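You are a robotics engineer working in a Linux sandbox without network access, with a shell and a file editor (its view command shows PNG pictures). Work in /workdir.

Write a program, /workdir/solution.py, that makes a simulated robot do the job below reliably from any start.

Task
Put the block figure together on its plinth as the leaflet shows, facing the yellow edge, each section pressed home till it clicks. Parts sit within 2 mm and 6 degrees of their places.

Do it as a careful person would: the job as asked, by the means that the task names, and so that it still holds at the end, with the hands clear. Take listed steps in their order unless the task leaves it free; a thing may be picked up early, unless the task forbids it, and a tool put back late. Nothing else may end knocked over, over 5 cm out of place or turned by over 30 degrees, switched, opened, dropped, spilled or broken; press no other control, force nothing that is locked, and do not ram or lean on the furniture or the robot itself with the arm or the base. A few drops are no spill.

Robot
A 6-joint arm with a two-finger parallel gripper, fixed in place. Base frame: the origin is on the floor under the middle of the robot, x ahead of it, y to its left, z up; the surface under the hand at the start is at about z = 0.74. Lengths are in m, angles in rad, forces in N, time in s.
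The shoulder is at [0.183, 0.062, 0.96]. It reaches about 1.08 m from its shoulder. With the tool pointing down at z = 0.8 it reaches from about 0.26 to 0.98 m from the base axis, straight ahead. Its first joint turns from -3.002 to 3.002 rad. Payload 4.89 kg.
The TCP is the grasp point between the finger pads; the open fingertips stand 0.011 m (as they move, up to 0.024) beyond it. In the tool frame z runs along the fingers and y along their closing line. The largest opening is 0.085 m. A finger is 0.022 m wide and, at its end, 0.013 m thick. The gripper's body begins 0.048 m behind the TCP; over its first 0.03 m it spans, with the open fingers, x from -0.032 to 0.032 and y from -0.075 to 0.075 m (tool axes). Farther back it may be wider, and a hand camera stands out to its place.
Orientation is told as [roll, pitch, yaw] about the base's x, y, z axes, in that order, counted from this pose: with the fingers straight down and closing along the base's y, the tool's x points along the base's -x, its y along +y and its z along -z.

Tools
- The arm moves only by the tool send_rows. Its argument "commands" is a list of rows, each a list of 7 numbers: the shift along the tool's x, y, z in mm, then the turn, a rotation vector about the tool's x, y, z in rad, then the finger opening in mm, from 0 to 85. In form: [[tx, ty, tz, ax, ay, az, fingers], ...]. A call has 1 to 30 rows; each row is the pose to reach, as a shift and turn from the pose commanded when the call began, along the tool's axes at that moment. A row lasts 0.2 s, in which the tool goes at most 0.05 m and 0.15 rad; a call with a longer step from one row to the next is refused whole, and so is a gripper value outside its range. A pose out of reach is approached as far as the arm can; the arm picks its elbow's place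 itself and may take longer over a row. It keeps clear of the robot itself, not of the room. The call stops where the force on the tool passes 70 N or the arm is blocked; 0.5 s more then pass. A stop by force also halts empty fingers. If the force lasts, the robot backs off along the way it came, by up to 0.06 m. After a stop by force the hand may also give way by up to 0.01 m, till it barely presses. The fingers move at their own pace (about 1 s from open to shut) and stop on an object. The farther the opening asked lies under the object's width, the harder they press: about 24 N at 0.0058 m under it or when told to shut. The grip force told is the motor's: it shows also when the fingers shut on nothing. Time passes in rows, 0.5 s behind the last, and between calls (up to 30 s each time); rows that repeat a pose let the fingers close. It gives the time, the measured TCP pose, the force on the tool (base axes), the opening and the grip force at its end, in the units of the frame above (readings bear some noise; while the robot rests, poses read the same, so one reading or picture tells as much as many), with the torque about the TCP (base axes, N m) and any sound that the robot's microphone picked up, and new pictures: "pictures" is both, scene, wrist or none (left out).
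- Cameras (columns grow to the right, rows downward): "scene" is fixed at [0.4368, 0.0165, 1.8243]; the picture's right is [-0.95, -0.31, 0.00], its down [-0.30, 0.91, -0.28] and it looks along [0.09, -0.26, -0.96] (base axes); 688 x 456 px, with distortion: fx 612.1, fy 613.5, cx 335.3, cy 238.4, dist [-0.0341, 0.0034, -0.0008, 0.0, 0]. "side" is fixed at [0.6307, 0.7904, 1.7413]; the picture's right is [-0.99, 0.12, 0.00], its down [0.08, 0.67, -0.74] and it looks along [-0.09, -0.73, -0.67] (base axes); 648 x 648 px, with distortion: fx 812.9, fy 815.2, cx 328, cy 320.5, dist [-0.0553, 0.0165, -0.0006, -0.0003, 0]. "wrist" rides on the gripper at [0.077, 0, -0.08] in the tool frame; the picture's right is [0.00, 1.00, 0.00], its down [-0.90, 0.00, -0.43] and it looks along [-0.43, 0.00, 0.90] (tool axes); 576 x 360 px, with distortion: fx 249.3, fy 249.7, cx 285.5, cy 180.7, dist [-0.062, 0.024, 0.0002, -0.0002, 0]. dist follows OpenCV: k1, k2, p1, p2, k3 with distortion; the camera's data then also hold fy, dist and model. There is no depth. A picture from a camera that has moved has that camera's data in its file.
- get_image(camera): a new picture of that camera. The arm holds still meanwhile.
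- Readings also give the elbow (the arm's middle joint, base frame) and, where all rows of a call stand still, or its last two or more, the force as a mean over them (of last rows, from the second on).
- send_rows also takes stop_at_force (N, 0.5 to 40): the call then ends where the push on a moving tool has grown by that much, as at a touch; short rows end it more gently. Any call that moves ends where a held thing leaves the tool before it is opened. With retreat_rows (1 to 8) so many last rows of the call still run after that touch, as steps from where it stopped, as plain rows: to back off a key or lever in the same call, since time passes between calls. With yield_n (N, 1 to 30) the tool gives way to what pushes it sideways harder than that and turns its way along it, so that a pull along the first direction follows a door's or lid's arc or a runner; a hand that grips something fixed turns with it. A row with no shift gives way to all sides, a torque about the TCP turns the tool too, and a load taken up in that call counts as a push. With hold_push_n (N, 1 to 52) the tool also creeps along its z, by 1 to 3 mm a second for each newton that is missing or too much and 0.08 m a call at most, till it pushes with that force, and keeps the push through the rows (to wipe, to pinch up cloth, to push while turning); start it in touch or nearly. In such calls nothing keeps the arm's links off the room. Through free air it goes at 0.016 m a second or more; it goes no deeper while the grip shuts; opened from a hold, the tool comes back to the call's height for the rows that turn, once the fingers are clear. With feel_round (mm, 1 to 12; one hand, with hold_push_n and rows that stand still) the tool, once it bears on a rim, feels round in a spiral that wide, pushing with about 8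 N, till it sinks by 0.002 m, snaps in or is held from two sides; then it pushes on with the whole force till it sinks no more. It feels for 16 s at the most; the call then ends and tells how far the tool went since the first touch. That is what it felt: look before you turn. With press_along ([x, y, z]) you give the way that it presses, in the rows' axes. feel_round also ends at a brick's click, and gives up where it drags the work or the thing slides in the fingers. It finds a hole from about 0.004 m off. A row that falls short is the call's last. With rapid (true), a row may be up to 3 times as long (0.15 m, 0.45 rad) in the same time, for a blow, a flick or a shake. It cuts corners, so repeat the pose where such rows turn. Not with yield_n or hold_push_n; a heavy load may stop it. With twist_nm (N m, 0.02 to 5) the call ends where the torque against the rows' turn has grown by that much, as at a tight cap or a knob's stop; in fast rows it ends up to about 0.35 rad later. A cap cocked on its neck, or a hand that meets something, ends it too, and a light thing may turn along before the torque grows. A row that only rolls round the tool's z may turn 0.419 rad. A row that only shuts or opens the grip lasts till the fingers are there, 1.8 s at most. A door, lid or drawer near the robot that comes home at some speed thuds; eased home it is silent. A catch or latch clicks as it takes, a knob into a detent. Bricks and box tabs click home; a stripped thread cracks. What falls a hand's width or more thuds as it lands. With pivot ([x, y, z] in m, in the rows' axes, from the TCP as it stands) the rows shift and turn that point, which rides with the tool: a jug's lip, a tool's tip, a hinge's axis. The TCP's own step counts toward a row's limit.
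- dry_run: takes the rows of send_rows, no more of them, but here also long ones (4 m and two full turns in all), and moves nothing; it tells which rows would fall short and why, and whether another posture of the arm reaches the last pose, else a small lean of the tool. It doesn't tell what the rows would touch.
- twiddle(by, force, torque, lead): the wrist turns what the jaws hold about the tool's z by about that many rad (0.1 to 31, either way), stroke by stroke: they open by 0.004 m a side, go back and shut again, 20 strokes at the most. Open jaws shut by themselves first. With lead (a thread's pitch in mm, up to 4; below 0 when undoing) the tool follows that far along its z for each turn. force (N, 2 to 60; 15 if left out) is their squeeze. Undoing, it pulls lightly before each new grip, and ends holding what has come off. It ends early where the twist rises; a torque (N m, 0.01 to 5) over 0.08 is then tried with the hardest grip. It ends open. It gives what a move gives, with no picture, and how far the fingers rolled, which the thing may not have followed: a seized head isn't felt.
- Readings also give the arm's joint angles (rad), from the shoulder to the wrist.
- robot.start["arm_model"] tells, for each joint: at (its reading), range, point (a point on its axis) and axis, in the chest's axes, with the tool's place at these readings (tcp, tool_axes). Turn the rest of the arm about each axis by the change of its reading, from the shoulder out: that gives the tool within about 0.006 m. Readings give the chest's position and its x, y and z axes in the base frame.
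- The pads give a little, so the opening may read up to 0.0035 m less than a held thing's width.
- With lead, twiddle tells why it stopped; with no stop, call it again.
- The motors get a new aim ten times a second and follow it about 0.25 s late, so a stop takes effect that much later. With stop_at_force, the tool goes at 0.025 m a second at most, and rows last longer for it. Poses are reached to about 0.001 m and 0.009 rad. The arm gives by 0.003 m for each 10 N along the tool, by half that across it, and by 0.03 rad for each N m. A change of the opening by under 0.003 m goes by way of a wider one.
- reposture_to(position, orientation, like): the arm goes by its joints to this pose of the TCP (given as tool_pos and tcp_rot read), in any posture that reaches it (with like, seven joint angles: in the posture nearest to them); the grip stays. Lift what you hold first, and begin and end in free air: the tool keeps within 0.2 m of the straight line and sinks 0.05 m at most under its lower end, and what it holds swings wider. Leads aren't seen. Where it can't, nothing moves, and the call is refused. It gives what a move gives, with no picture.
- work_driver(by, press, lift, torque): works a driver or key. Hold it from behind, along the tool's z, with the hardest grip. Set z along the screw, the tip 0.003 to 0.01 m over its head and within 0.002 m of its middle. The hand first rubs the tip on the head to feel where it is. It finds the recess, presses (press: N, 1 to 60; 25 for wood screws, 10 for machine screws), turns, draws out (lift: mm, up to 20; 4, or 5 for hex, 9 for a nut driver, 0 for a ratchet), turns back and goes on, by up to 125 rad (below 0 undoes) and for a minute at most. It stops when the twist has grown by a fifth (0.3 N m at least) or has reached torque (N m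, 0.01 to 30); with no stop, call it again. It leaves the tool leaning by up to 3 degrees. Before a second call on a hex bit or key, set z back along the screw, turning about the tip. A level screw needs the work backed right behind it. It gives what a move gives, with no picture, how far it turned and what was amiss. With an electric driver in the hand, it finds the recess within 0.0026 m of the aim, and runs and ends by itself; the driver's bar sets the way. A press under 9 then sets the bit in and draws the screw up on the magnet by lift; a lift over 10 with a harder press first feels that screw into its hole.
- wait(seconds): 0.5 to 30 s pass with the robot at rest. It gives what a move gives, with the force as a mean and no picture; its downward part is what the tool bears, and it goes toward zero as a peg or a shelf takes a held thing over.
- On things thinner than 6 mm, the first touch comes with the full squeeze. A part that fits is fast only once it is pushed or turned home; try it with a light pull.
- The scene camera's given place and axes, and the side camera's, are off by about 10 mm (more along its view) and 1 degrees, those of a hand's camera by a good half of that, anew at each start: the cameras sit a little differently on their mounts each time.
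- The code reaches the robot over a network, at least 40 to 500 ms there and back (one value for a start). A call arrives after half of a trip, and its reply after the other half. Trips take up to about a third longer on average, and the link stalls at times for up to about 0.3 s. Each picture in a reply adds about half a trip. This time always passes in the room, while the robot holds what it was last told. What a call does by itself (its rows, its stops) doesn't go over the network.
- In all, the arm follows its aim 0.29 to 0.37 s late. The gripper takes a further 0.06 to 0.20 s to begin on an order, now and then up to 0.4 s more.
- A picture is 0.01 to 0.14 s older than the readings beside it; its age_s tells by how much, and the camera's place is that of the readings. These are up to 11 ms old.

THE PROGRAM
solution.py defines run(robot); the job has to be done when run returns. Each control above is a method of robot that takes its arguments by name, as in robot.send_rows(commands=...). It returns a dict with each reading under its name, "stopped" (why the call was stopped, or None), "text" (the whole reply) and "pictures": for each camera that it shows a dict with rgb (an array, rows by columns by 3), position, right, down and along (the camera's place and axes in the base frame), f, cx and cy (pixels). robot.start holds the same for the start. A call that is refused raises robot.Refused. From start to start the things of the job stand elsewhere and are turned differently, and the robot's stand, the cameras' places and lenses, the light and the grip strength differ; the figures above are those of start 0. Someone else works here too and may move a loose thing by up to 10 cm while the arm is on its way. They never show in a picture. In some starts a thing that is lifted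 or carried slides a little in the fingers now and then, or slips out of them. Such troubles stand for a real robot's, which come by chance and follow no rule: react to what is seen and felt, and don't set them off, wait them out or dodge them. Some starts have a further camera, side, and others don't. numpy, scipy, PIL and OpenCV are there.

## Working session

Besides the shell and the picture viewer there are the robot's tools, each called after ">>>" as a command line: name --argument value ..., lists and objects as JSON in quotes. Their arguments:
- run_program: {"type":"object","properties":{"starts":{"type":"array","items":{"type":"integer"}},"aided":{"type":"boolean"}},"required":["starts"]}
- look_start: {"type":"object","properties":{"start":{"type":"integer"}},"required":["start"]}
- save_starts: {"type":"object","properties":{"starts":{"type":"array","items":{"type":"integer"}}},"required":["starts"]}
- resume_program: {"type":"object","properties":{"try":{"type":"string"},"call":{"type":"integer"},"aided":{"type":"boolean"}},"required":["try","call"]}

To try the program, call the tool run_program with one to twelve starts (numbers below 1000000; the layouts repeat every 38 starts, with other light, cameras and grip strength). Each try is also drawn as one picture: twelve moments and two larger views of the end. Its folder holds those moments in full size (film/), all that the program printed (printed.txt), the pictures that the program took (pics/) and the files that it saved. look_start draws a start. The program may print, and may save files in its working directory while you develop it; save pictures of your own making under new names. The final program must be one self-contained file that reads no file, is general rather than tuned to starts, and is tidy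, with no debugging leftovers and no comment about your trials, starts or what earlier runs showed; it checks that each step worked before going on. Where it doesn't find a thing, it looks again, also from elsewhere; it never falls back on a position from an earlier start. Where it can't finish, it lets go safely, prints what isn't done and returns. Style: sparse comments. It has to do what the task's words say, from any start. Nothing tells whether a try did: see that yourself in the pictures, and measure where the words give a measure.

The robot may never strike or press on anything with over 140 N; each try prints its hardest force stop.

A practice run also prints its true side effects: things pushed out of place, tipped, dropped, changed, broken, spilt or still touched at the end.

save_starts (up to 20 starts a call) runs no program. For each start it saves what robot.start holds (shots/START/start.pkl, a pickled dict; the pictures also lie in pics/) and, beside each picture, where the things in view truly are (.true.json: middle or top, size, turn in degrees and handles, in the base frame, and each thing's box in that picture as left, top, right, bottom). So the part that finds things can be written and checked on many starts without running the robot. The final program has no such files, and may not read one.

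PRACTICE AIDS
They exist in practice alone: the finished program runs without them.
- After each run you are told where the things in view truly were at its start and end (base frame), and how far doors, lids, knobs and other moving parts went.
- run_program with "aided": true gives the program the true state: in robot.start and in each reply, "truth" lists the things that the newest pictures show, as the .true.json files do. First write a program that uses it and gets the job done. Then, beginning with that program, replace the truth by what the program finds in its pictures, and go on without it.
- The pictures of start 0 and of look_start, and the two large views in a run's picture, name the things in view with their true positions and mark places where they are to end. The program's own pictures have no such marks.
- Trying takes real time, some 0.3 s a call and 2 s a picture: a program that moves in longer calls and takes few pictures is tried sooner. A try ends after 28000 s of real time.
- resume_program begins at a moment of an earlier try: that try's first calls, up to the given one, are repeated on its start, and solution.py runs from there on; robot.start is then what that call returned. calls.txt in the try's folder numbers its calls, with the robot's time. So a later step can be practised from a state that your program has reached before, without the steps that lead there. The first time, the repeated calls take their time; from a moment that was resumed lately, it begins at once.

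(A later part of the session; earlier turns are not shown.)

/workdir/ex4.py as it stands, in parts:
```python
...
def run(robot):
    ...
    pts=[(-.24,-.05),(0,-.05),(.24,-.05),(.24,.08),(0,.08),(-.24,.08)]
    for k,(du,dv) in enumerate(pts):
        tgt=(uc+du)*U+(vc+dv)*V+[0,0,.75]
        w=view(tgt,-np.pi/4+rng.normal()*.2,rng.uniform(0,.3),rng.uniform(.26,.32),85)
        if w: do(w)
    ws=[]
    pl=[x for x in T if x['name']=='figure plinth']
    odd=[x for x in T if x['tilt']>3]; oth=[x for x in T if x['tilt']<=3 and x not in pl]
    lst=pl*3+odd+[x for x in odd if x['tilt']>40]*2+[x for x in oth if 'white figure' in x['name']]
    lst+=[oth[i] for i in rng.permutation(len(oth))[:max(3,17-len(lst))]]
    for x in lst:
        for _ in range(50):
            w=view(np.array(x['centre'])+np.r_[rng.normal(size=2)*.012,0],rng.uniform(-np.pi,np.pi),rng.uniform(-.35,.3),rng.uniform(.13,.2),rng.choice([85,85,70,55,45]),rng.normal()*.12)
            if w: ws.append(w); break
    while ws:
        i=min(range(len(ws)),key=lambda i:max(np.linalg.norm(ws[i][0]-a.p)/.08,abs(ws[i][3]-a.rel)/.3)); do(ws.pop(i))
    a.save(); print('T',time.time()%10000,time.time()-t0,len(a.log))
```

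>>> run_program --starts '[38,41,42,44]' --aided true

```text
start 38: the program ran to its end; ended at 52 s after 46 calls; force stops 0; side effects: none; picture: runs/007_start38/film.png
truly, at the start (base frame, m): figure plinth middle [0.541, -0.216, 0.765], turned -135.0 degrees; white-booted leg middle [0.534, -0.075, 0.768], turned -66.0 degrees; red-booted leg middle [0.418, -0.317, 0.771], turned 167.0 degrees; hip section middle [0.363, -0.481, 0.762], turned 120.0 degrees; belly section middle [0.625, -0.049, 0.762], turned 167.0 degrees; chest section middle [0.668, -0.303, 0.765], turned -170.0 degrees; neck section middle [0.56, -0.484, 0.762], turned 35.0 degrees; snout section middle [0.501, -0.585, 0.76], turned -30.0 degrees; brow section middle [0.882, -0.139, 0.765], turned 42.0 degrees; little crown middle [0.771, -0.182, 0.76], turned -76.0 degrees; figure ear middle [0.513, -0.371, 0.76], turned 138.0 degrees; figure ear middle [0.405, -0.567, 0.752], turned 25.0 degrees; white-sleeved arm middle [0.353, -0.251, 0.769], turned 54.0 degrees; red-sleeved arm middle [0.704, -0.02, 0.774], turned 36.0 degrees; white figure hand middle [0.846, -0.003, 0.755], turned 94.0 degrees; red figure hand middle [0.467, -0.138, 0.755], turned 128.0 degrees
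truly, at the end (base frame, m): figure plinth middle [0.541, -0.216, 0.765], turned -135.0 degrees; white-booted leg middle [0.534, -0.075, 0.768], turned -66.0 degrees; red-booted leg middle [0.418, -0.317, 0.771], turned 167.0 degrees; hip section middle [0.363, -0.481, 0.762], turned 120.0 degrees; belly section middle [0.625, -0.049, 0.762], turned 167.0 degrees; chest section middle [0.668, -0.303, 0.765], turned -170.0 degrees; neck section middle [0.56, -0.484, 0.762], turned 35.0 degrees; snout section middle [0.501, -0.585, 0.76], turned -30.0 degrees; brow section middle [0.882, -0.139, 0.765], turned 42.0 degrees; little crown middle [0.771, -0.182, 0.76], turned -76.0 degrees; figure ear middle [0.513, -0.371, 0.76], turned 138.0 degrees; figure ear middle [0.405, -0.567, 0.752], turned 25.0 degrees; white-sleeved arm middle [0.353, -0.251, 0.769], turned 54.0 degrees; red-sleeved arm middle [0.704, -0.02, 0.774], turned 36.0 degrees; white figure hand middle [0.846, -0.003, 0.755], turned 94.0 degrees; red figure hand middle [0.467, -0.138, 0.755], turned 128.0 degrees
T 979.6997816562653
T 1040.8167607784271 61.11698341369629 23

start 41: the program ran to its end; ended at 49 s after 47 calls; force stops 0; side effects: none; picture: runs/007_start41/film.png
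truly, at the start (base frame, m): figure plinth middle [0.612, -0.216, 0.765], turned -135.0 degrees; white-booted leg middle [0.719, -0.146, 0.771], turned 84.0 degrees; red-booted leg middle [0.511, -0.296, 0.771], turned -143.0 degrees; hip section middle [0.474, -0.439, 0.762], turned -135.0 degrees; belly section middle [0.852, -0.076, 0.762], turned -149.0 degrees; chest section middle [0.52, -0.162, 0.762], turned 51.0 degrees; neck section middle [0.495, -0.562, 0.76], turned 41.0 degrees; snout section middle [0.566, -0.361, 0.762], turned 129.0 degrees; brow section middle [0.854, -0.205, 0.765], turned 130.0 degrees; little crown middle [0.763, -0.393, 0.758], turned -137.0 degrees; figure ear middle [0.742, -0.236, 0.76], turned 81.0 degrees; figure ear middle [0.318, -0.368, 0.755], turned 45.0 degrees; white-sleeved arm middle [0.404, -0.404, 0.774], turned 35.0 degrees; red-sleeved arm middle [1.009, -0.177, 0.756], turned -135.0 degrees; white figure hand middle [0.759, -0.09, 0.763], turned 85.0 degrees; red figure hand middle [0.578, -0.509, 0.763], turned 111.0 degrees
truly, at the end (base frame, m): figure plinth middle [0.612, -0.216, 0.765], turned -135.0 degrees; white-booted leg middle [0.719, -0.146, 0.771], turned 84.0 degrees; red-booted leg middle [0.511, -0.296, 0.771], turned -143.0 degrees; hip section middle [0.474, -0.439, 0.762], turned -135.0 degrees; belly section middle [0.852, -0.076, 0.762], turned -149.0 degrees; chest section middle [0.52, -0.162, 0.762], turned 51.0 degrees; neck section middle [0.495, -0.562, 0.76], turned 41.0 degrees; snout section middle [0.566, -0.361, 0.762], turned 129.0 degrees; brow section middle [0.854, -0.205, 0.765], turned 130.0 degrees; little crown middle [0.763, -0.393, 0.758], turned -137.0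 degrees; figure ear middle [0.742, -0.236, 0.76], turned 81.0 degrees; figure ear middle [0.318, -0.368, 0.755], turned 45.0 degrees; white-sleeved arm middle [0.404, -0.404, 0.774], turned 35.0 degrees; red-sleeved arm middle [1.009, -0.177, 0.756], turned -135.0 degrees; white figure hand middle [0.759, -0.09, 0.763], turned 85.0 degrees; red figure hand middle [0.578, -0.509, 0.763], turned 111.0 degrees
T 979.4013240337372
T 1038.0779585838318 58.676637411117554 23

start 42: the program ran to its end; ended at 63 s after 47 calls; force stops 0; side effects: none; picture: runs/007_start42/film.png
truly, at the start (base frame, m): figure plinth middle [0.612, -0.216, 0.765], turned -135.0 degrees; white-booted leg middle [0.733, -0.008, 0.771], turned -45.0 degrees; red-booted leg middle [0.643, -0.31, 0.771], turned 137.0 degrees; hip section middle [0.395, -0.386, 0.762], turned 158.0 degrees; belly section middle [0.923, 0.061, 0.754], turned 41.0 degrees; chest section middle [0.786, -0.288, 0.765], turned -135.0 degrees; neck section middle [0.498, -0.57, 0.759], turned -44.0 degrees; snout section middle [0.659, -0.445, 0.762], turned 104.0 degrees; brow section middle [0.895, -0.066, 0.765], turned 3.0 degrees; little crown middle [0.957, -0.211, 0.756], turned -66.0 degrees; figure ear middle [0.515, -0.164, 0.752], turned -136.0 degrees; figure ear middle [0.415, -0.5, 0.752], turned -130.0 degrees; white-sleeved arm middle [0.603, -0.593, 0.756], turned -120.0 degrees; red-sleeved arm middle [0.78, -0.147, 0.774], turned -141.0 degrees; white figure hand middle [0.601, -0.109, 0.763], turned 135.0 degrees; red figure hand middle [0.426, -0.289, 0.763], turned -37.0 degrees
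truly, at the end (base frame, m): figure plinth middle [0.612, -0.216, 0.765], turned -135.0 degrees; white-booted leg middle [0.733, -0.008, 0.771], turned -45.0 degrees; red-booted leg middle [0.643, -0.31, 0.771], turned 137.0 degrees; hip section middle [0.395, -0.386, 0.762], turned 158.0 degrees; belly section middle [0.923, 0.061, 0.754], turned 41.0 degrees; chest section middle [0.786, -0.288, 0.765], turned -135.0 degrees; neck section middle [0.498, -0.57, 0.759], turned -44.0 degrees; snout section middle [0.659, -0.445, 0.762], turned 104.0 degrees; brow section middle [0.895, -0.066, 0.765], turned 3.0 degrees; little crown middle [0.957, -0.211, 0.756], turned -66.0 degrees; figure ear middle [0.515, -0.164, 0.752], turned -136.0 degrees; figure ear middle [0.415, -0.5, 0.752], turned -130.0 degrees; white-sleeved arm middle [0.603, -0.593, 0.756], turned -120.0 degrees; red-sleeved arm middle [0.78, -0.147, 0.774], turned -141.0 degrees; white figure hand middle [0.601, -0.109, 0.763], turned 135.0 degrees; red figure hand middle [0.426, -0.289, 0.763], turned -37.0 degrees
T 979.7742345333099
T 1045.7453382015228 65.97110676765442 23

start 44: the program ran to its end; ended at 49 s after 46 calls; force stops 0; side effects: none; picture: runs/007_start44/film.png
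truly, at the start (base frame, m): figure plinth middle [0.621, -0.33, 0.765], turned 51.0 degrees; white-booted leg middle [0.778, -0.095, 0.771], turned 60.0 degrees; red-booted leg middle [0.407, -0.43, 0.771], turned 153.0 degrees; hip section middle [0.444, -0.528, 0.762], turned -165.0 degrees; belly section middle [0.899, -0.063, 0.754], turned 97.0 degrees; chest section middle [0.74, -0.437, 0.765], turned -120.0 degrees; neck section middle [0.549, -0.6, 0.762], turned 99.0 degrees; snout section middle [0.618, -0.519, 0.762], turned -110.0 degrees; brow section middle [0.873, -0.2, 0.765], turned -175.0 degrees; little crown middle [0.721, -0.048, 0.759], turned -177.0 degrees; figure ear middle [0.503, -0.281, 0.76], turned 67.0 degrees; figure ear middle [0.486, -0.46, 0.76], turned 64.0 degrees; white-sleeved arm middle [0.608, -0.677, 0.761], turned 104.0 degrees; red-sleeved arm middle [0.804, -0.036, 0.774], turned 134.0 degrees; white figure hand middle [0.967, -0.242, 0.763], turned 89.0 degrees; red figure hand middle [0.529, -0.219, 0.755], turned -155.0 degrees
truly, at the end (base frame, m): figure plinth middle [0.621, -0.33, 0.765], turned 51.0 degrees; white-booted leg middle [0.778, -0.095, 0.771], turned 60.0 degrees; red-booted leg middle [0.407, -0.43, 0.771], turned 153.0 degrees; hip section middle [0.444, -0.528, 0.762], turned -165.0 degrees; belly section middle [0.899, -0.063, 0.754], turned 97.0 degrees; chest section middle [0.74, -0.437, 0.765], turned -120.0 degrees; neck section middle [0.549, -0.6, 0.762], turned 99.0 degrees; snout section middle [0.618, -0.519, 0.762], turned -110.0 degrees; brow section middle [0.873, -0.2, 0.765], turned -175.0 degrees; little crown middle [0.721, -0.048, 0.759], turned -177.0 degrees; figure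 ear middle [0.503, -0.281, 0.76], turned 67.0 degrees; figure ear middle [0.486, -0.46, 0.76], turned 64.0 degrees; white-sleeved arm middle [0.608, -0.677, 0.761], turned 104.0 degrees; red-sleeved arm middle [0.804, -0.036, 0.774], turned 134.0 degrees; white figure hand middle [0.967, -0.242, 0.763], turned 89.0 degrees; red figure hand middle [0.529, -0.219, 0.755], turned -155.0 degrees
T 977.8643598556519
T 1038.429848432541 60.565492391586304 23
```

```bash
cd /workdir; sed -i 's/max(3,17-len(lst))/max(3,30-len(lst))/; s/lst=pl\*3+odd+/lst=pl*3+odd*2+/' ex4.py; cat base0.py ex4.py > solution.py
```

```text
(no output)
```

>>> run_program --starts '[48,49,53,55,64,65,67,70,75,46,73,63]' --aided true

```text
start 48: the program ran to its end; ended at 56 s after 57 calls; force stops 0; side effects: none; picture: runs/008_start48/film.png
truly, at the start (base frame, m): figure plinth middle [0.576, -0.334, 0.764], turned -50.0 degrees; white-booted leg middle [0.983, -0.352, 0.763], turned 35.0 degrees; red-booted leg middle [0.458, -0.375, 0.769], turned 19.0 degrees; hip section middle [0.433, -0.577, 0.762], turned 50.0 degrees; belly section middle [0.781, -0.246, 0.762], turned -73.0 degrees; chest section middle [0.721, -0.467, 0.765], turned -141.0 degrees; neck section middle [0.551, -0.732, 0.762], turned 158.0 degrees; snout section middle [0.627, -0.6, 0.762], turned -25.0 degrees; brow section middle [0.865, -0.334, 0.765], turned -4.0 degrees; little crown middle [0.594, -0.528, 0.76], turned -130.0 degrees; figure ear middle [0.535, -0.508, 0.76], turned 126.0 degrees; figure ear middle [0.542, -0.566, 0.76], turned -62.0 degrees; white-sleeved arm middle [0.525, -0.652, 0.774], turned -4.0 degrees; red-sleeved arm middle [0.982, -0.199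, 0.76], turned 1.0 degrees; white figure hand middle [0.747, -0.081, 0.76], turned 15.0 degrees; red figure hand middle [0.358, -0.498, 0.763], turned 45.0 degrees
truly, at the end (base frame, m): figure plinth middle [0.576, -0.334, 0.764], turned -50.0 degrees; white-booted leg middle [0.983, -0.352, 0.763], turned 35.0 degrees; red-booted leg middle [0.458, -0.375, 0.769], turned 19.0 degrees; hip section middle [0.433, -0.577, 0.762], turned 50.0 degrees; belly section middle [0.781, -0.246, 0.762], turned -73.0 degrees; chest section middle [0.721, -0.467, 0.765], turned -141.0 degrees; neck section middle [0.551, -0.732, 0.762], turned 158.0 degrees; snout section middle [0.627, -0.6, 0.762], turned -25.0 degrees; brow section middle [0.865, -0.334, 0.765], turned -4.0 degrees; little crown middle [0.594, -0.528, 0.76], turned -130.0 degrees; figure ear middle [0.535, -0.508, 0.76], turned 126.0 degrees; figure ear middle [0.542, -0.566, 0.76], turned -62.0 degrees; white-sleeved arm middle [0.525, -0.652, 0.774], turned -4.0 degrees; red-sleeved arm middle [0.982, -0.199, 0.76], turned 1.0 degrees; white figure hand middle [0.747, -0.081, 0.76], turned 15.0 degrees; red figure hand middle [0.358, -0.498, 0.763], turned 45.0 degrees
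T 1115.5602028369904
T 1190.2638504505157 74.70365166664124 28

start 49: the program ran to its end; ended at 63 s after 61 calls; force stops 0; side effects: none; picture: runs/008_start49/film.png
truly, at the start (base frame, m): figure plinth middle [0.655, -0.261, 0.765], turned -154.0 degrees; white-booted leg middle [0.819, -0.191, 0.771], turned -85.0 degrees; red-booted leg middle [0.389, -0.436, 0.756], turned -40.0 degrees; hip section middle [0.577, -0.392, 0.762], turned -116.0 degrees; belly section middle [0.951, 0.084, 0.754], turned 67.0 degrees; chest section middle [0.792, -0.325, 0.765], turned -141.0 degrees; neck section middle [0.474, -0.475, 0.759], turned -45.0 degrees; snout section middle [0.682, -0.428, 0.762], turned 19.0 degrees; brow section middle [0.926, -0.054, 0.765], turned 132.0 degrees; little crown middle [0.747, -0.158, 0.76], turned 46.0 degrees; figure ear middle [0.987, 0.021, 0.752], turned -12.0 degrees; figure ear middle [0.508, -0.351, 0.76], turned 96.0 degrees; white-sleeved arm middle [0.617, -0.594, 0.774], turned -3.0 degrees; red-sleeved arm middle [0.779, -0.015, 0.774], turned 64.0 degrees; white figure hand middle [0.904, -0.117, 0.763], turned 131.0 degrees; red figure hand middle [0.424, -0.338, 0.76], turned -41.0 degrees
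truly, at the end (base frame, m): figure plinth middle [0.655, -0.261, 0.765], turned -154.0 degrees; white-booted leg middle [0.888, -0.199, 0.771], turned -86.0 degrees; red-booted leg middle [0.389, -0.436, 0.756], turned -40.0 degrees; hip section middle [0.577, -0.392, 0.762], turned -116.0 degrees; belly section middle [0.951, 0.084, 0.754], turned 67.0 degrees; chest section middle [0.792, -0.325, 0.765], turned -141.0 degrees; neck section middle [0.474, -0.475, 0.759], turned -45.0 degrees; snout section middle [0.682, -0.428, 0.762], turned 19.0 degrees; brow section middle [0.926, -0.054, 0.765], turned 132.0 degrees; little crown middle [0.747, -0.158, 0.76], turned 46.0 degrees; figure ear middle [0.987, 0.021, 0.752], turned -12.0 degrees; figure ear middle [0.508, -0.351, 0.76], turned 96.0 degrees; white-sleeved arm middle [0.617, -0.594, 0.774], turned -3.0 degrees; red-sleeved arm middle [0.779, -0.015, 0.774], turned 64.0 degrees; white figure hand middle [0.904, -0.117, 0.763], turned 131.0 degrees; red figure hand middle [0.424, -0.338, 0.76], turned -41.0 degrees
T 1136.7755417823792
T 1213.2045545578003 76.42901730537415 30

start 53: the program ran to its end; ended at 65 s after 61 calls; force stops 0; side effects: none; picture: runs/008_start53/film.png
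truly, at the start (base frame, m): figure plinth middle [0.662, -0.245, 0.765], turned 126.0 degrees; white-booted leg middle [0.775, -0.195, 0.771], turned -104.0 degrees; red-booted leg middle [0.701, -0.125, 0.771], turned 93.0 degrees; hip section middle [0.478, -0.509, 0.762], turned 37.0 degrees; belly section middle [0.923, -0.087, 0.762], turned 15.0 degrees; chest section middle [0.803, -0.368, 0.765], turned -146.0 degrees; neck section middle [0.564, -0.642, 0.759], turned -145.0 degrees; snout section middle [0.666, -0.511, 0.762], turned -151.0 degrees; brow section middle [1.033, -0.162, 0.762], turned -54.0 degrees; little crown middle [0.887, -0.286, 0.76], turned -24.0 degrees; figure ear middle [0.5, -0.245, 0.752], turned 114.0 degrees; figure ear middle [0.639, -0.591, 0.757], turned -7.0 degrees; white-sleeved arm middle [0.446, -0.43, 0.774], turned 20.0 degrees; red-sleeved arm middle [0.946, -0.201, 0.774], turned -101.0 degrees; white figure hand middle [0.885, -0.011, 0.759], turned -180.0 degrees; red figure hand middle [0.615, -0.458, 0.763], turned -20.0 degrees
truly, at the end (base frame, m): figure plinth middle [0.662, -0.245, 0.765], turned 126.0 degrees; white-booted leg middle [0.775, -0.195, 0.771], turned -104.0 degrees; red-booted leg middle [0.701, -0.125, 0.771], turned 93.0 degrees; hip section middle [0.478, -0.509, 0.762], turned 37.0 degrees; belly section middle [0.923, -0.087, 0.762], turned 15.0 degrees; chest section middle [0.803, -0.368, 0.765], turned -146.0 degrees; neck section middle [0.564, -0.642, 0.759], turned -145.0 degrees; snout section middle [0.666, -0.511, 0.762], turned -151.0 degrees; brow section middle [1.033, -0.162, 0.762], turned -54.0 degrees; little crown middle [0.887, -0.286, 0.76], turned -24.0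 degrees; figure ear middle [0.5, -0.245, 0.752], turned 114.0 degrees; figure ear middle [0.639, -0.591, 0.757], turned -7.0 degrees; white-sleeved arm middle [0.506, -0.398, 0.774], turned 21.0 degrees; red-sleeved arm middle [0.946, -0.201, 0.774], turned -101.0 degrees; white figure hand middle [0.885, -0.011, 0.759], turned -180.0 degrees; red figure hand middle [0.615, -0.458, 0.763], turned -20.0 degrees
T 1098.2064425945282
T 1186.2306756973267 88.02423667907715 30

start 55: the program ran to its end; ended at 48 s after 53 calls; force stops 0; side effects: none; picture: runs/008_start55/film.png
truly, at the start (base frame, m): figure plinth middle [0.677, -0.257, 0.765], turned 110.0 degrees; white-booted leg middle [0.807, -0.061, 0.771], turned 116.0 degrees; red-booted leg middle [0.526, -0.43, 0.771], turned 125.0 degrees; hip section middle [0.652, -0.656, 0.76], turned 165.0 degrees; belly section middle [0.868, -0.161, 0.762], turned -50.0 degrees; chest section middle [0.792, -0.396, 0.765], turned -141.0 degrees; neck section middle [0.514, -0.566, 0.762], turned 27.0 degrees; snout section middle [0.687, -0.547, 0.762], turned 111.0 degrees; brow section middle [1.022, -0.199, 0.765], turned -12.0 degrees; little crown middle [0.899, -0.257, 0.76], turned 39.0 degrees; figure ear middle [0.846, -0.291, 0.76], turned 159.0 degrees; figure ear middle [0.49, -0.36, 0.76], turned -48.0 degrees; white-sleeved arm middle [0.918, -0.354, 0.774], turned 66.0 degrees; red-sleeved arm middle [0.891, 0.007, 0.766], turned -30.0 degrees; white figure hand middle [0.7, -0.098, 0.752], turned 61.0 degrees; red figure hand middle [0.829, -0.202, 0.763], turned 135.0 degrees
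truly, at the end (base frame, m): figure plinth middle [0.677, -0.257, 0.765], turned 110.0 degrees; white-booted leg middle [0.807, -0.061, 0.771], turned 116.0 degrees; red-booted leg middle [0.526, -0.43, 0.771], turned 125.0 degrees; hip section middle [0.652, -0.656, 0.76], turned 165.0 degrees; belly section middle [0.868, -0.161, 0.762], turned -50.0 degrees; chest section middle [0.792, -0.396, 0.765], turned -141.0 degrees; neck section middle [0.514, -0.566, 0.762], turned 27.0 degrees; snout section middle [0.687, -0.547, 0.762], turned 111.0 degrees; brow section middle [1.022, -0.199, 0.765], turned -12.0 degrees; little crown middle [0.899, -0.257, 0.76], turned 39.0 degrees; figure ear middle [0.846, -0.291, 0.76], turned 159.0 degrees; figure ear middle [0.49, -0.36, 0.76], turned -48.0 degrees; white-sleeved arm middle [0.918, -0.354, 0.774], turned 66.0 degrees; red-sleeved arm middle [0.891, 0.007, 0.766], turned -30.0 degrees; white figure hand middle [0.7, -0.098, 0.752], turned 61.0 degrees; red figure hand middle [0.829, -0.202, 0.763], turned 135.0 degrees
T 1096.5581543445587
T 1163.8381321430206 67.2799813747406 26

start 64: the program ran to its end; ended at 55 s after 56 calls; force stops 0; side effects: none; picture: runs/008_start64/film.png
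truly, at the start (base frame, m): figure plinth middle [0.569, -0.149, 0.765], turned 141.0 degrees; white-booted leg middle [0.838, 0.137, 0.764], turned -38.0 degrees; red-booted leg middle [0.492, -0.22, 0.771], turned -159.0 degrees; hip section middle [0.643, -0.389, 0.762], turned 42.0 degrees; belly section middle [0.848, 0.017, 0.762], turned -50.0 degrees; chest section middle [0.672, -0.228, 0.765], turned 48.0 degrees; neck section middle [0.532, -0.312, 0.762], turned 159.0 degrees; snout section middle [0.587, -0.487, 0.762], turned 133.0 degrees; brow section middle [0.94, -0.072, 0.765], turned -55.0 degrees; little crown middle [0.993, 0.033, 0.752], turned -98.0 degrees; figure ear middle [0.871, -0.112, 0.76], turned 122.0 degrees; figure ear middle [0.344, -0.327, 0.76], turned 77.0 degrees; white-sleeved arm middle [0.609, -0.004, 0.771], turned 159.0 degrees; red-sleeved arm middle [0.91, 0.128, 0.766], turned 159.0 degrees; white figure hand middle [0.783, -0.119, 0.763], turned -33.0 degrees; red figure hand middle [0.409, -0.196, 0.755], turned 66.0 degrees
truly, at the end (base frame, m): figure plinth middle [0.569, -0.149, 0.765], turned 141.0 degrees; white-booted leg middle [0.838, 0.137, 0.764], turned -38.0 degrees; red-booted leg middle [0.492, -0.22, 0.771], turned -159.0 degrees; hip section middle [0.643, -0.389, 0.762], turned 42.0 degrees; belly section middle [0.848, 0.017, 0.762], turned -50.0 degrees; chest section middle [0.672, -0.228, 0.765], turned 48.0 degrees; neck section middle [0.532, -0.312, 0.762], turned 159.0 degrees; snout section middle [0.587, -0.487, 0.762], turned 133.0 degrees; brow section middle [0.94, -0.072, 0.765], turned -55.0 degrees; little crown middle [0.993, 0.033, 0.752], turned -98.0 degrees; figure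 ear middle [0.871, -0.112, 0.76], turned 122.0 degrees; figure ear middle [0.344, -0.327, 0.76], turned 77.0 degrees; white-sleeved arm middle [0.609, -0.004, 0.771], turned 159.0 degrees; red-sleeved arm middle [0.91, 0.128, 0.766], turned 159.0 degrees; white figure hand middle [0.783, -0.119, 0.763], turned -33.0 degrees; red figure hand middle [0.409, -0.196, 0.755], turned 66.0 degrees
T 1115.5797345638275
T 1190.7396314144135 75.15989971160889 28

start 65: the program ran to its end; ended at 70 s after 63 calls; force stops 0; side effects: none; picture: runs/008_start65/film.png
truly, at the start (base frame, m): figure plinth middle [0.701, -0.235, 0.765], turned 43.0 degrees; white-booted leg middle [0.906, -0.154, 0.771], turned 140.0 degrees; red-booted leg middle [0.453, -0.52, 0.77], turned 136.0 degrees; hip section middle [0.544, -0.487, 0.762], turned 139.0 degrees; belly section middle [0.986, -0.032, 0.754], turned -58.0 degrees; chest section middle [0.771, -0.359, 0.765], turned 65.0 degrees; neck section middle [0.596, -0.619, 0.762], turned -2.0 degrees; snout section middle [0.657, -0.527, 0.762], turned -48.0 degrees; brow section middle [1.025, -0.228, 0.765], turned -84.0 degrees; little crown middle [0.862, -0.417, 0.76], turned -56.0 degrees; figure ear middle [0.799, -0.517, 0.752], turned 32.0 degrees; figure ear middle [0.519, -0.295, 0.752], turned -72.0 degrees; white-sleeved arm middle [0.424, -0.446, 0.774], turned 97.0 degrees; red-sleeved arm middle [0.849, -0.261, 0.774], turned -69.0 degrees; white figure hand middle [0.545, -0.27, 0.755], turned 55.0 degrees; red figure hand middle [0.61, -0.312, 0.763], turned -134.0 degrees
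truly, at the end (base frame, m): figure plinth middle [0.701, -0.235, 0.765], turned 43.0 degrees; white-booted leg middle [0.906, -0.154, 0.771], turned 140.0 degrees; red-booted leg middle [0.453, -0.52, 0.77], turned 136.0 degrees; hip section middle [0.544, -0.487, 0.762], turned 139.0 degrees; belly section middle [0.986, -0.032, 0.754], turned -58.0 degrees; chest section middle [0.771, -0.359, 0.765], turned 65.0 degrees; neck section middle [0.596, -0.619, 0.762], turned -2.0 degrees; snout section middle [0.657, -0.527, 0.762], turned -48.0 degrees; brow section middle [1.025, -0.228, 0.765], turned -84.0 degrees; little crown middle [0.862, -0.417, 0.76], turned -56.0 degrees; figure ear middle [0.799, -0.517, 0.752], turned 32.0 degrees; figure ear middle [0.519, -0.295, 0.752], turned -72.0 degrees; white-sleeved arm middle [0.424, -0.446, 0.774], turned 97.0 degrees; red-sleeved arm middle [0.849, -0.261, 0.774], turned -69.0 degrees; white figure hand middle [0.545, -0.27, 0.755], turned 55.0 degrees; red figure hand middle [0.61, -0.312, 0.763], turned -134.0 degrees
T 1096.3381423950195
T 1183.946246623993 87.60810828208923 31

start 67: the program ran to its end; ended at 63 s after 61 calls; force stops 0; side effects: none; picture: runs/008_start67/film.png
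truly, at the start (base frame, m): figure plinth middle [0.682, -0.357, 0.765], turned -135.0 degrees; white-booted leg middle [0.618, -0.283, 0.768], turned -30.0 degrees; red-booted leg middle [0.449, -0.511, 0.771], turned -74.0 degrees; hip section middle [0.684, -0.628, 0.762], turned 99.0 degrees; belly section middle [0.928, -0.314, 0.762], turned -60.0 degrees; chest section middle [0.621, -0.482, 0.765], turned -52.0 degrees; neck section middle [0.537, -0.355, 0.758], turned -122.0 degrees; snout section middle [0.604, -0.737, 0.761], turned 42.0 degrees; brow section middle [1.021, -0.263, 0.765], turned -95.0 degrees; little crown middle [0.807, -0.094, 0.757], turned 100.0 degrees; figure ear middle [0.841, -0.142, 0.76], turned -133.0 degrees; figure ear middle [0.464, -0.429, 0.752], turned 107.0 degrees; white-sleeved arm middle [0.815, -0.33, 0.774], turned -29.0 degrees; red-sleeved arm middle [0.984, -0.14, 0.76], turned 35.0 degrees; white figure hand middle [0.849, -0.521, 0.761], turned 2.0 degrees; red figure hand middle [0.708, -0.222, 0.763], turned 14.0 degrees
truly, at the end (base frame, m): figure plinth middle [0.682, -0.357, 0.765], turned -135.0 degrees; white-booted leg middle [0.618, -0.283, 0.768], turned -30.0 degrees; red-booted leg middle [0.449, -0.511, 0.771], turned -74.0 degrees; hip section middle [0.684, -0.628, 0.762], turned 99.0 degrees; belly section middle [0.928, -0.314, 0.762], turned -60.0 degrees; chest section middle [0.621, -0.482, 0.765], turned -52.0 degrees; neck section middle [0.537, -0.355, 0.758], turned -122.0 degrees; snout section middle [0.604, -0.737, 0.761], turned 42.0 degrees; brow section middle [1.021, -0.263, 0.765], turned -95.0 degrees; little crown middle [0.807, -0.094, 0.757], turned 100.0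 degrees; figure ear middle [0.841, -0.142, 0.76], turned -133.0 degrees; figure ear middle [0.464, -0.429, 0.752], turned 107.0 degrees; white-sleeved arm middle [0.815, -0.33, 0.774], turned -29.0 degrees; red-sleeved arm middle [0.984, -0.14, 0.76], turned 35.0 degrees; white figure hand middle [0.849, -0.521, 0.761], turned 2.0 degrees; red figure hand middle [0.708, -0.222, 0.763], turned 14.0 degrees
T 1138.0503919124603
T 1215.9873621463776 77.93697309494019 30

start 70: the program ran to its end; ended at 88 s after 68 calls; force stops 0; side effects: none; picture: runs/008_start70/film.png
truly, at the start (base frame, m): figure plinth middle [0.665, -0.275, 0.765], turned -44.0 degrees; white-booted leg middle [0.929, -0.007, 0.763], turned -179.0 degrees; red-booted leg middle [0.386, -0.421, 0.771], turned 83.0 degrees; hip section middle [0.566, -0.416, 0.762], turned -149.0 degrees; belly section middle [0.977, -0.146, 0.762], turned -120.0 degrees; chest section middle [0.757, -0.361, 0.765], turned -141.0 degrees; neck section middle [0.486, -0.564, 0.758], turned -45.0 degrees; snout section middle [0.641, -0.478, 0.762], turned -136.0 degrees; brow section middle [0.795, -0.18, 0.765], turned -71.0 degrees; little crown middle [0.878, -0.148, 0.76], turned -167.0 degrees; figure ear middle [0.503, -0.337, 0.76], turned -174.0 degrees; figure ear middle [0.61, -0.636, 0.752], turned -31.0 degrees; white-sleeved arm middle [0.687, -0.575, 0.756], turned 43.0 degrees; red-sleeved arm middle [0.791, -0.013, 0.774], turned 5.0 degrees; white figure hand middle [0.711, -0.039, 0.755], turned -49.0 degrees; red figure hand middle [0.804, -0.454, 0.752], turned -159.0 degrees
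truly, at the end (base frame, m): figure plinth middle [0.665, -0.275, 0.765], turned -44.0 degrees; white-booted leg middle [0.929, -0.007, 0.763], turned -179.0 degrees; red-booted leg middle [0.386, -0.421, 0.771], turned 83.0 degrees; hip section middle [0.566, -0.416, 0.762], turned -149.0 degrees; belly section middle [0.977, -0.146, 0.762], turned -120.0 degrees; chest section middle [0.757, -0.361, 0.765], turned -141.0 degrees; neck section middle [0.486, -0.564, 0.758], turned -45.0 degrees; snout section middle [0.641, -0.478, 0.762], turned -136.0 degrees; brow section middle [0.795, -0.18, 0.765], turned -71.0 degrees; little crown middle [0.878, -0.148, 0.76], turned -167.0 degrees; figure ear middle [0.503, -0.337, 0.76], turned -174.0 degrees; figure ear middle [0.61, -0.636, 0.752], turned -31.0 degrees; white-sleeved arm middle [0.687, -0.575, 0.756], turned 43.0 degrees; red-sleeved arm middle [0.791, -0.013, 0.774], turned 5.0 degrees; white figure hand middle [0.711, -0.039, 0.755], turned -49.0 degrees; red figure hand middle [0.804, -0.454, 0.752], turned -159.0 degrees
T 1097.9068670272827
T 1198.650681257248 100.74381852149963 34

start 75: the program ran to its end; ended at 55 s after 64 calls; force stops 0; side effects: none; picture: runs/008_start75/film.png
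truly, at the start (base frame, m): figure plinth middle [0.576, -0.251, 0.765], turned -135.0 degrees; white-booted leg middle [0.779, -0.363, 0.771], turned 132.0 degrees; red-booted leg middle [0.368, -0.383, 0.771], turned -162.0 degrees; hip section middle [0.434, -0.495, 0.762], turned 70.0 degrees; belly section middle [0.773, -0.089, 0.762], turned 148.0 degrees; chest section middle [0.667, -0.395, 0.765], turned -20.0 degrees; neck section middle [0.723, -0.318, 0.762], turned -70.0 degrees; snout section middle [0.581, -0.505, 0.762], turned 142.0 degrees; brow section middle [0.885, 0.021, 0.757], turned -175.0 degrees; little crown middle [0.736, -0.178, 0.76], turned 37.0 degrees; figure ear middle [0.59, -0.128, 0.76], turned 130.0 degrees; figure ear middle [0.294, -0.444, 0.756], turned -166.0 degrees; white-sleeved arm middle [0.548, -0.413, 0.774], turned -96.0 degrees; red-sleeved arm middle [0.93, -0.264, 0.756], turned -164.0 degrees; white figure hand middle [0.638, -0.052, 0.76], turned -13.0 degrees; red figure hand middle [0.408, -0.257, 0.752], turned -121.0 degrees
truly, at the end (base frame, m): figure plinth middle [0.576, -0.251, 0.765], turned -135.0 degrees; white-booted leg middle [0.779, -0.363, 0.771], turned 132.0 degrees; red-booted leg middle [0.368, -0.383, 0.771], turned -162.0 degrees; hip section middle [0.434, -0.495, 0.762], turned 70.0 degrees; belly section middle [0.773, -0.089, 0.762], turned 148.0 degrees; chest section middle [0.667, -0.395, 0.765], turned -20.0 degrees; neck section middle [0.723, -0.318, 0.762], turned -70.0 degrees; snout section middle [0.581, -0.505, 0.762], turned 142.0 degrees; brow section middle [0.885, 0.021, 0.757], turned -175.0 degrees; little crown middle [0.736, -0.178, 0.76], turned 37.0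 degrees; figure ear middle [0.59, -0.128, 0.76], turned 130.0 degrees; figure ear middle [0.294, -0.444, 0.756], turned -166.0 degrees; white-sleeved arm middle [0.548, -0.413, 0.774], turned -96.0 degrees; red-sleeved arm middle [0.93, -0.264, 0.756], turned -164.0 degrees; white figure hand middle [0.638, -0.052, 0.76], turned -13.0 degrees; red figure hand middle [0.408, -0.257, 0.752], turned -121.0 degrees
T 1140.2468345165253
T 1217.7450485229492 77.49821710586548 32

start 46: the program ran to its end; ended at 70 s after 55 calls; force stops 0; side effects: none; picture: runs/008_start46/film.png
truly, at the start (base frame, m): figure plinth middle [0.572, -0.387, 0.765], turned 57.0 degrees; white-booted leg middle [0.911, -0.043, 0.768], turned 120.0 degrees; red-booted leg middle [0.48, -0.575, 0.763], turned 35.0 degrees; hip section middle [0.673, -0.651, 0.762], turned 59.0 degrees; belly section middle [0.94, -0.184, 0.762], turned -138.0 degrees; chest section middle [0.858, -0.388, 0.765], turned -141.0 degrees; neck section middle [0.733, -0.431, 0.762], turned 145.0 degrees; snout section middle [0.739, -0.553, 0.762], turned -37.0 degrees; brow section middle [0.845, -0.141, 0.765], turned 124.0 degrees; little crown middle [0.759, -0.151, 0.758], turned 131.0 degrees; figure ear middle [1.019, -0.058, 0.752], turned -153.0 degrees; figure ear middle [0.587, -0.601, 0.76], turned 9.0 degrees; white-sleeved arm middle [0.746, -0.336, 0.774], turned -86.0 degrees; red-sleeved arm middle [0.97, -0.092, 0.769], turned 116.0 degrees; white figure hand middle [0.639, -0.267, 0.761], turned 82.0 degrees; red figure hand middle [0.884, -0.487, 0.76], turned -106.0 degrees
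truly, at the end (base frame, m): figure plinth middle [0.572, -0.387, 0.765], turned 57.0 degrees; white-booted leg middle [0.911, -0.043, 0.768], turned 120.0 degrees; red-booted leg middle [0.48, -0.575, 0.763], turned 35.0 degrees; hip section middle [0.673, -0.651, 0.762], turned 59.0 degrees; belly section middle [0.94, -0.184, 0.762], turned -138.0 degrees; chest section middle [0.858, -0.388, 0.765], turned -141.0 degrees; neck section middle [0.733, -0.431, 0.762], turned 145.0 degrees; snout section middle [0.678, -0.524, 0.762], turned -38.0 degrees; brow section middle [0.845, -0.141, 0.765], turned 124.0 degrees; little crown middle [0.759, -0.151, 0.758], turned 131.0 degrees; figure ear middle [1.019, -0.058, 0.752], turned -153.0 degrees; figure ear middle [0.587, -0.601, 0.76], turned 9.0 degrees; white-sleeved arm middle [0.746, -0.336, 0.774], turned -86.0 degrees; red-sleeved arm middle [0.97, -0.092, 0.769], turned 116.0 degrees; white figure hand middle [0.639, -0.267, 0.761], turned 82.0 degrees; red figure hand middle [0.884, -0.487, 0.76], turned -106.0 degrees
T 1117.6092610359192
T 1196.388393163681 78.77913522720337 27

start 73: the program ran to its end; ended at 81 s after 59 calls; force stops 0; side effects: none; picture: runs/008_start73/film.png
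truly, at the start (base frame, m): figure plinth middle [0.657, -0.223, 0.765], turned -133.0 degrees; white-booted leg middle [0.639, -0.053, 0.769], turned 45.0 degrees; red-booted leg middle [0.518, -0.495, 0.771], turned 71.0 degrees; hip section middle [0.45, -0.395, 0.762], turned -3.0 degrees; belly section middle [0.873, 0.078, 0.754], turned -55.0 degrees; chest section middle [0.596, -0.371, 0.765], turned 124.0 degrees; neck section middle [0.313, -0.378, 0.759], turned -7.0 degrees; snout section middle [0.63, -0.604, 0.754], turned 73.0 degrees; brow section middle [0.753, -0.322, 0.765], turned -103.0 degrees; little crown middle [0.553, -0.14, 0.757], turned -48.0 degrees; figure ear middle [1.005, -0.105, 0.752], turned -128.0 degrees; figure ear middle [0.386, -0.434, 0.76], turned 114.0 degrees; white-sleeved arm middle [0.457, -0.227, 0.771], turned 114.0 degrees; red-sleeved arm middle [0.798, -0.045, 0.774], turned -67.0 degrees; white figure hand middle [0.864, -0.255, 0.763], turned 166.0 degrees; red figure hand middle [0.645, -0.514, 0.761], turned -67.0 degrees
truly, at the end (base frame, m): figure plinth middle [0.657, -0.223, 0.765], turned -133.0 degrees; white-booted leg middle [0.639, -0.053, 0.769], turned 45.0 degrees; red-booted leg middle [0.518, -0.495, 0.771], turned 71.0 degrees; hip section middle [0.45, -0.395, 0.762], turned -3.0 degrees; belly section middle [0.873, 0.078, 0.754], turned -55.0 degrees; chest section middle [0.596, -0.371, 0.765], turned 124.0 degrees; neck section middle [0.313, -0.378, 0.759], turned -7.0 degrees; snout section middle [0.63, -0.604, 0.754], turned 73.0 degrees; brow section middle [0.753, -0.322, 0.765], turned -103.0 degrees; little crown middle [0.553, -0.14, 0.757], turned -48.0 degrees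; figure ear middle [1.005, -0.105, 0.752], turned -128.0 degrees; figure ear middle [0.386, -0.434, 0.76], turned 114.0 degrees; white-sleeved arm middle [0.457, -0.227, 0.771], turned 114.0 degrees; red-sleeved arm middle [0.798, -0.045, 0.774], turned -67.0 degrees; white figure hand middle [0.864, -0.255, 0.763], turned 166.0 degrees; red figure hand middle [0.645, -0.514, 0.761], turned -67.0 degrees
T 1117.7590610980988
T 1202.4511075019836 84.692049741745 29

start 63: the program ran to its end; ended at 64 s after 58 calls; force stops 0; side effects: none; picture: runs/008_start63/film.png
truly, at the start (base frame, m): figure plinth middle [0.616, -0.374, 0.765], turned -136.0 degrees; white-booted leg middle [0.953, -0.147, 0.763], turned 43.0 degrees; red-booted leg middle [0.374, -0.471, 0.768], turned -161.0 degrees; hip section middle [0.338, -0.542, 0.762], turned -43.0 degrees; belly section middle [0.742, -0.314, 0.762], turned 10.0 degrees; chest section middle [0.724, -0.485, 0.765], turned -142.0 degrees; neck section middle [0.622, -0.495, 0.762], turned -131.0 degrees; snout section middle [0.55, -0.691, 0.762], turned -51.0 degrees; brow section middle [0.919, -0.355, 0.765], turned -130.0 degrees; little crown middle [0.859, -0.413, 0.76], turned 56.0 degrees; figure ear middle [0.769, -0.171, 0.76], turned 148.0 degrees; figure ear middle [0.455, -0.5, 0.76], turned -135.0 degrees; white-sleeved arm middle [0.515, -0.298, 0.756], turned 30.0 degrees; red-sleeved arm middle [0.808, -0.225, 0.774], turned -74.0 degrees; white figure hand middle [0.901, -0.076, 0.755], turned 134.0 degrees; red figure hand middle [0.525, -0.528, 0.763], turned -102.0 degrees
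truly, at the end (base frame, m): figure plinth middle [0.616, -0.374, 0.765], turned -136.0 degrees; white-booted leg middle [0.953, -0.147, 0.763], turned 43.0 degrees; red-booted leg middle [0.374, -0.471, 0.768], turned -161.0 degrees; hip section middle [0.338, -0.542, 0.762], turned -43.0 degrees; belly section middle [0.742, -0.314, 0.762], turned 10.0 degrees; chest section middle [0.724, -0.485, 0.765], turned -142.0 degrees; neck section middle [0.622, -0.495, 0.762], turned -131.0 degrees; snout section middle [0.55, -0.691, 0.762], turned -51.0 degrees; brow section middle [0.919, -0.355, 0.765], turned -130.0 degrees; little crown middle [0.859, -0.413, 0.76], turned 56.0 degrees; figure ear middle [0.769, -0.171, 0.76], turned 148.0 degrees; figure ear middle [0.455, -0.5, 0.76], turned -135.0 degrees; white-sleeved arm middle [0.515, -0.298, 0.756], turned 30.0 degrees; red-sleeved arm middle [0.808, -0.225, 0.774], turned -74.0 degrees; white figure hand middle [0.901, -0.076, 0.755], turned 134.0 degrees; red figure hand middle [0.525, -0.528, 0.763], turned -102.0 degrees
T 1139.6808941364288
T 1211.0556099414825 71.37471842765808 29
```

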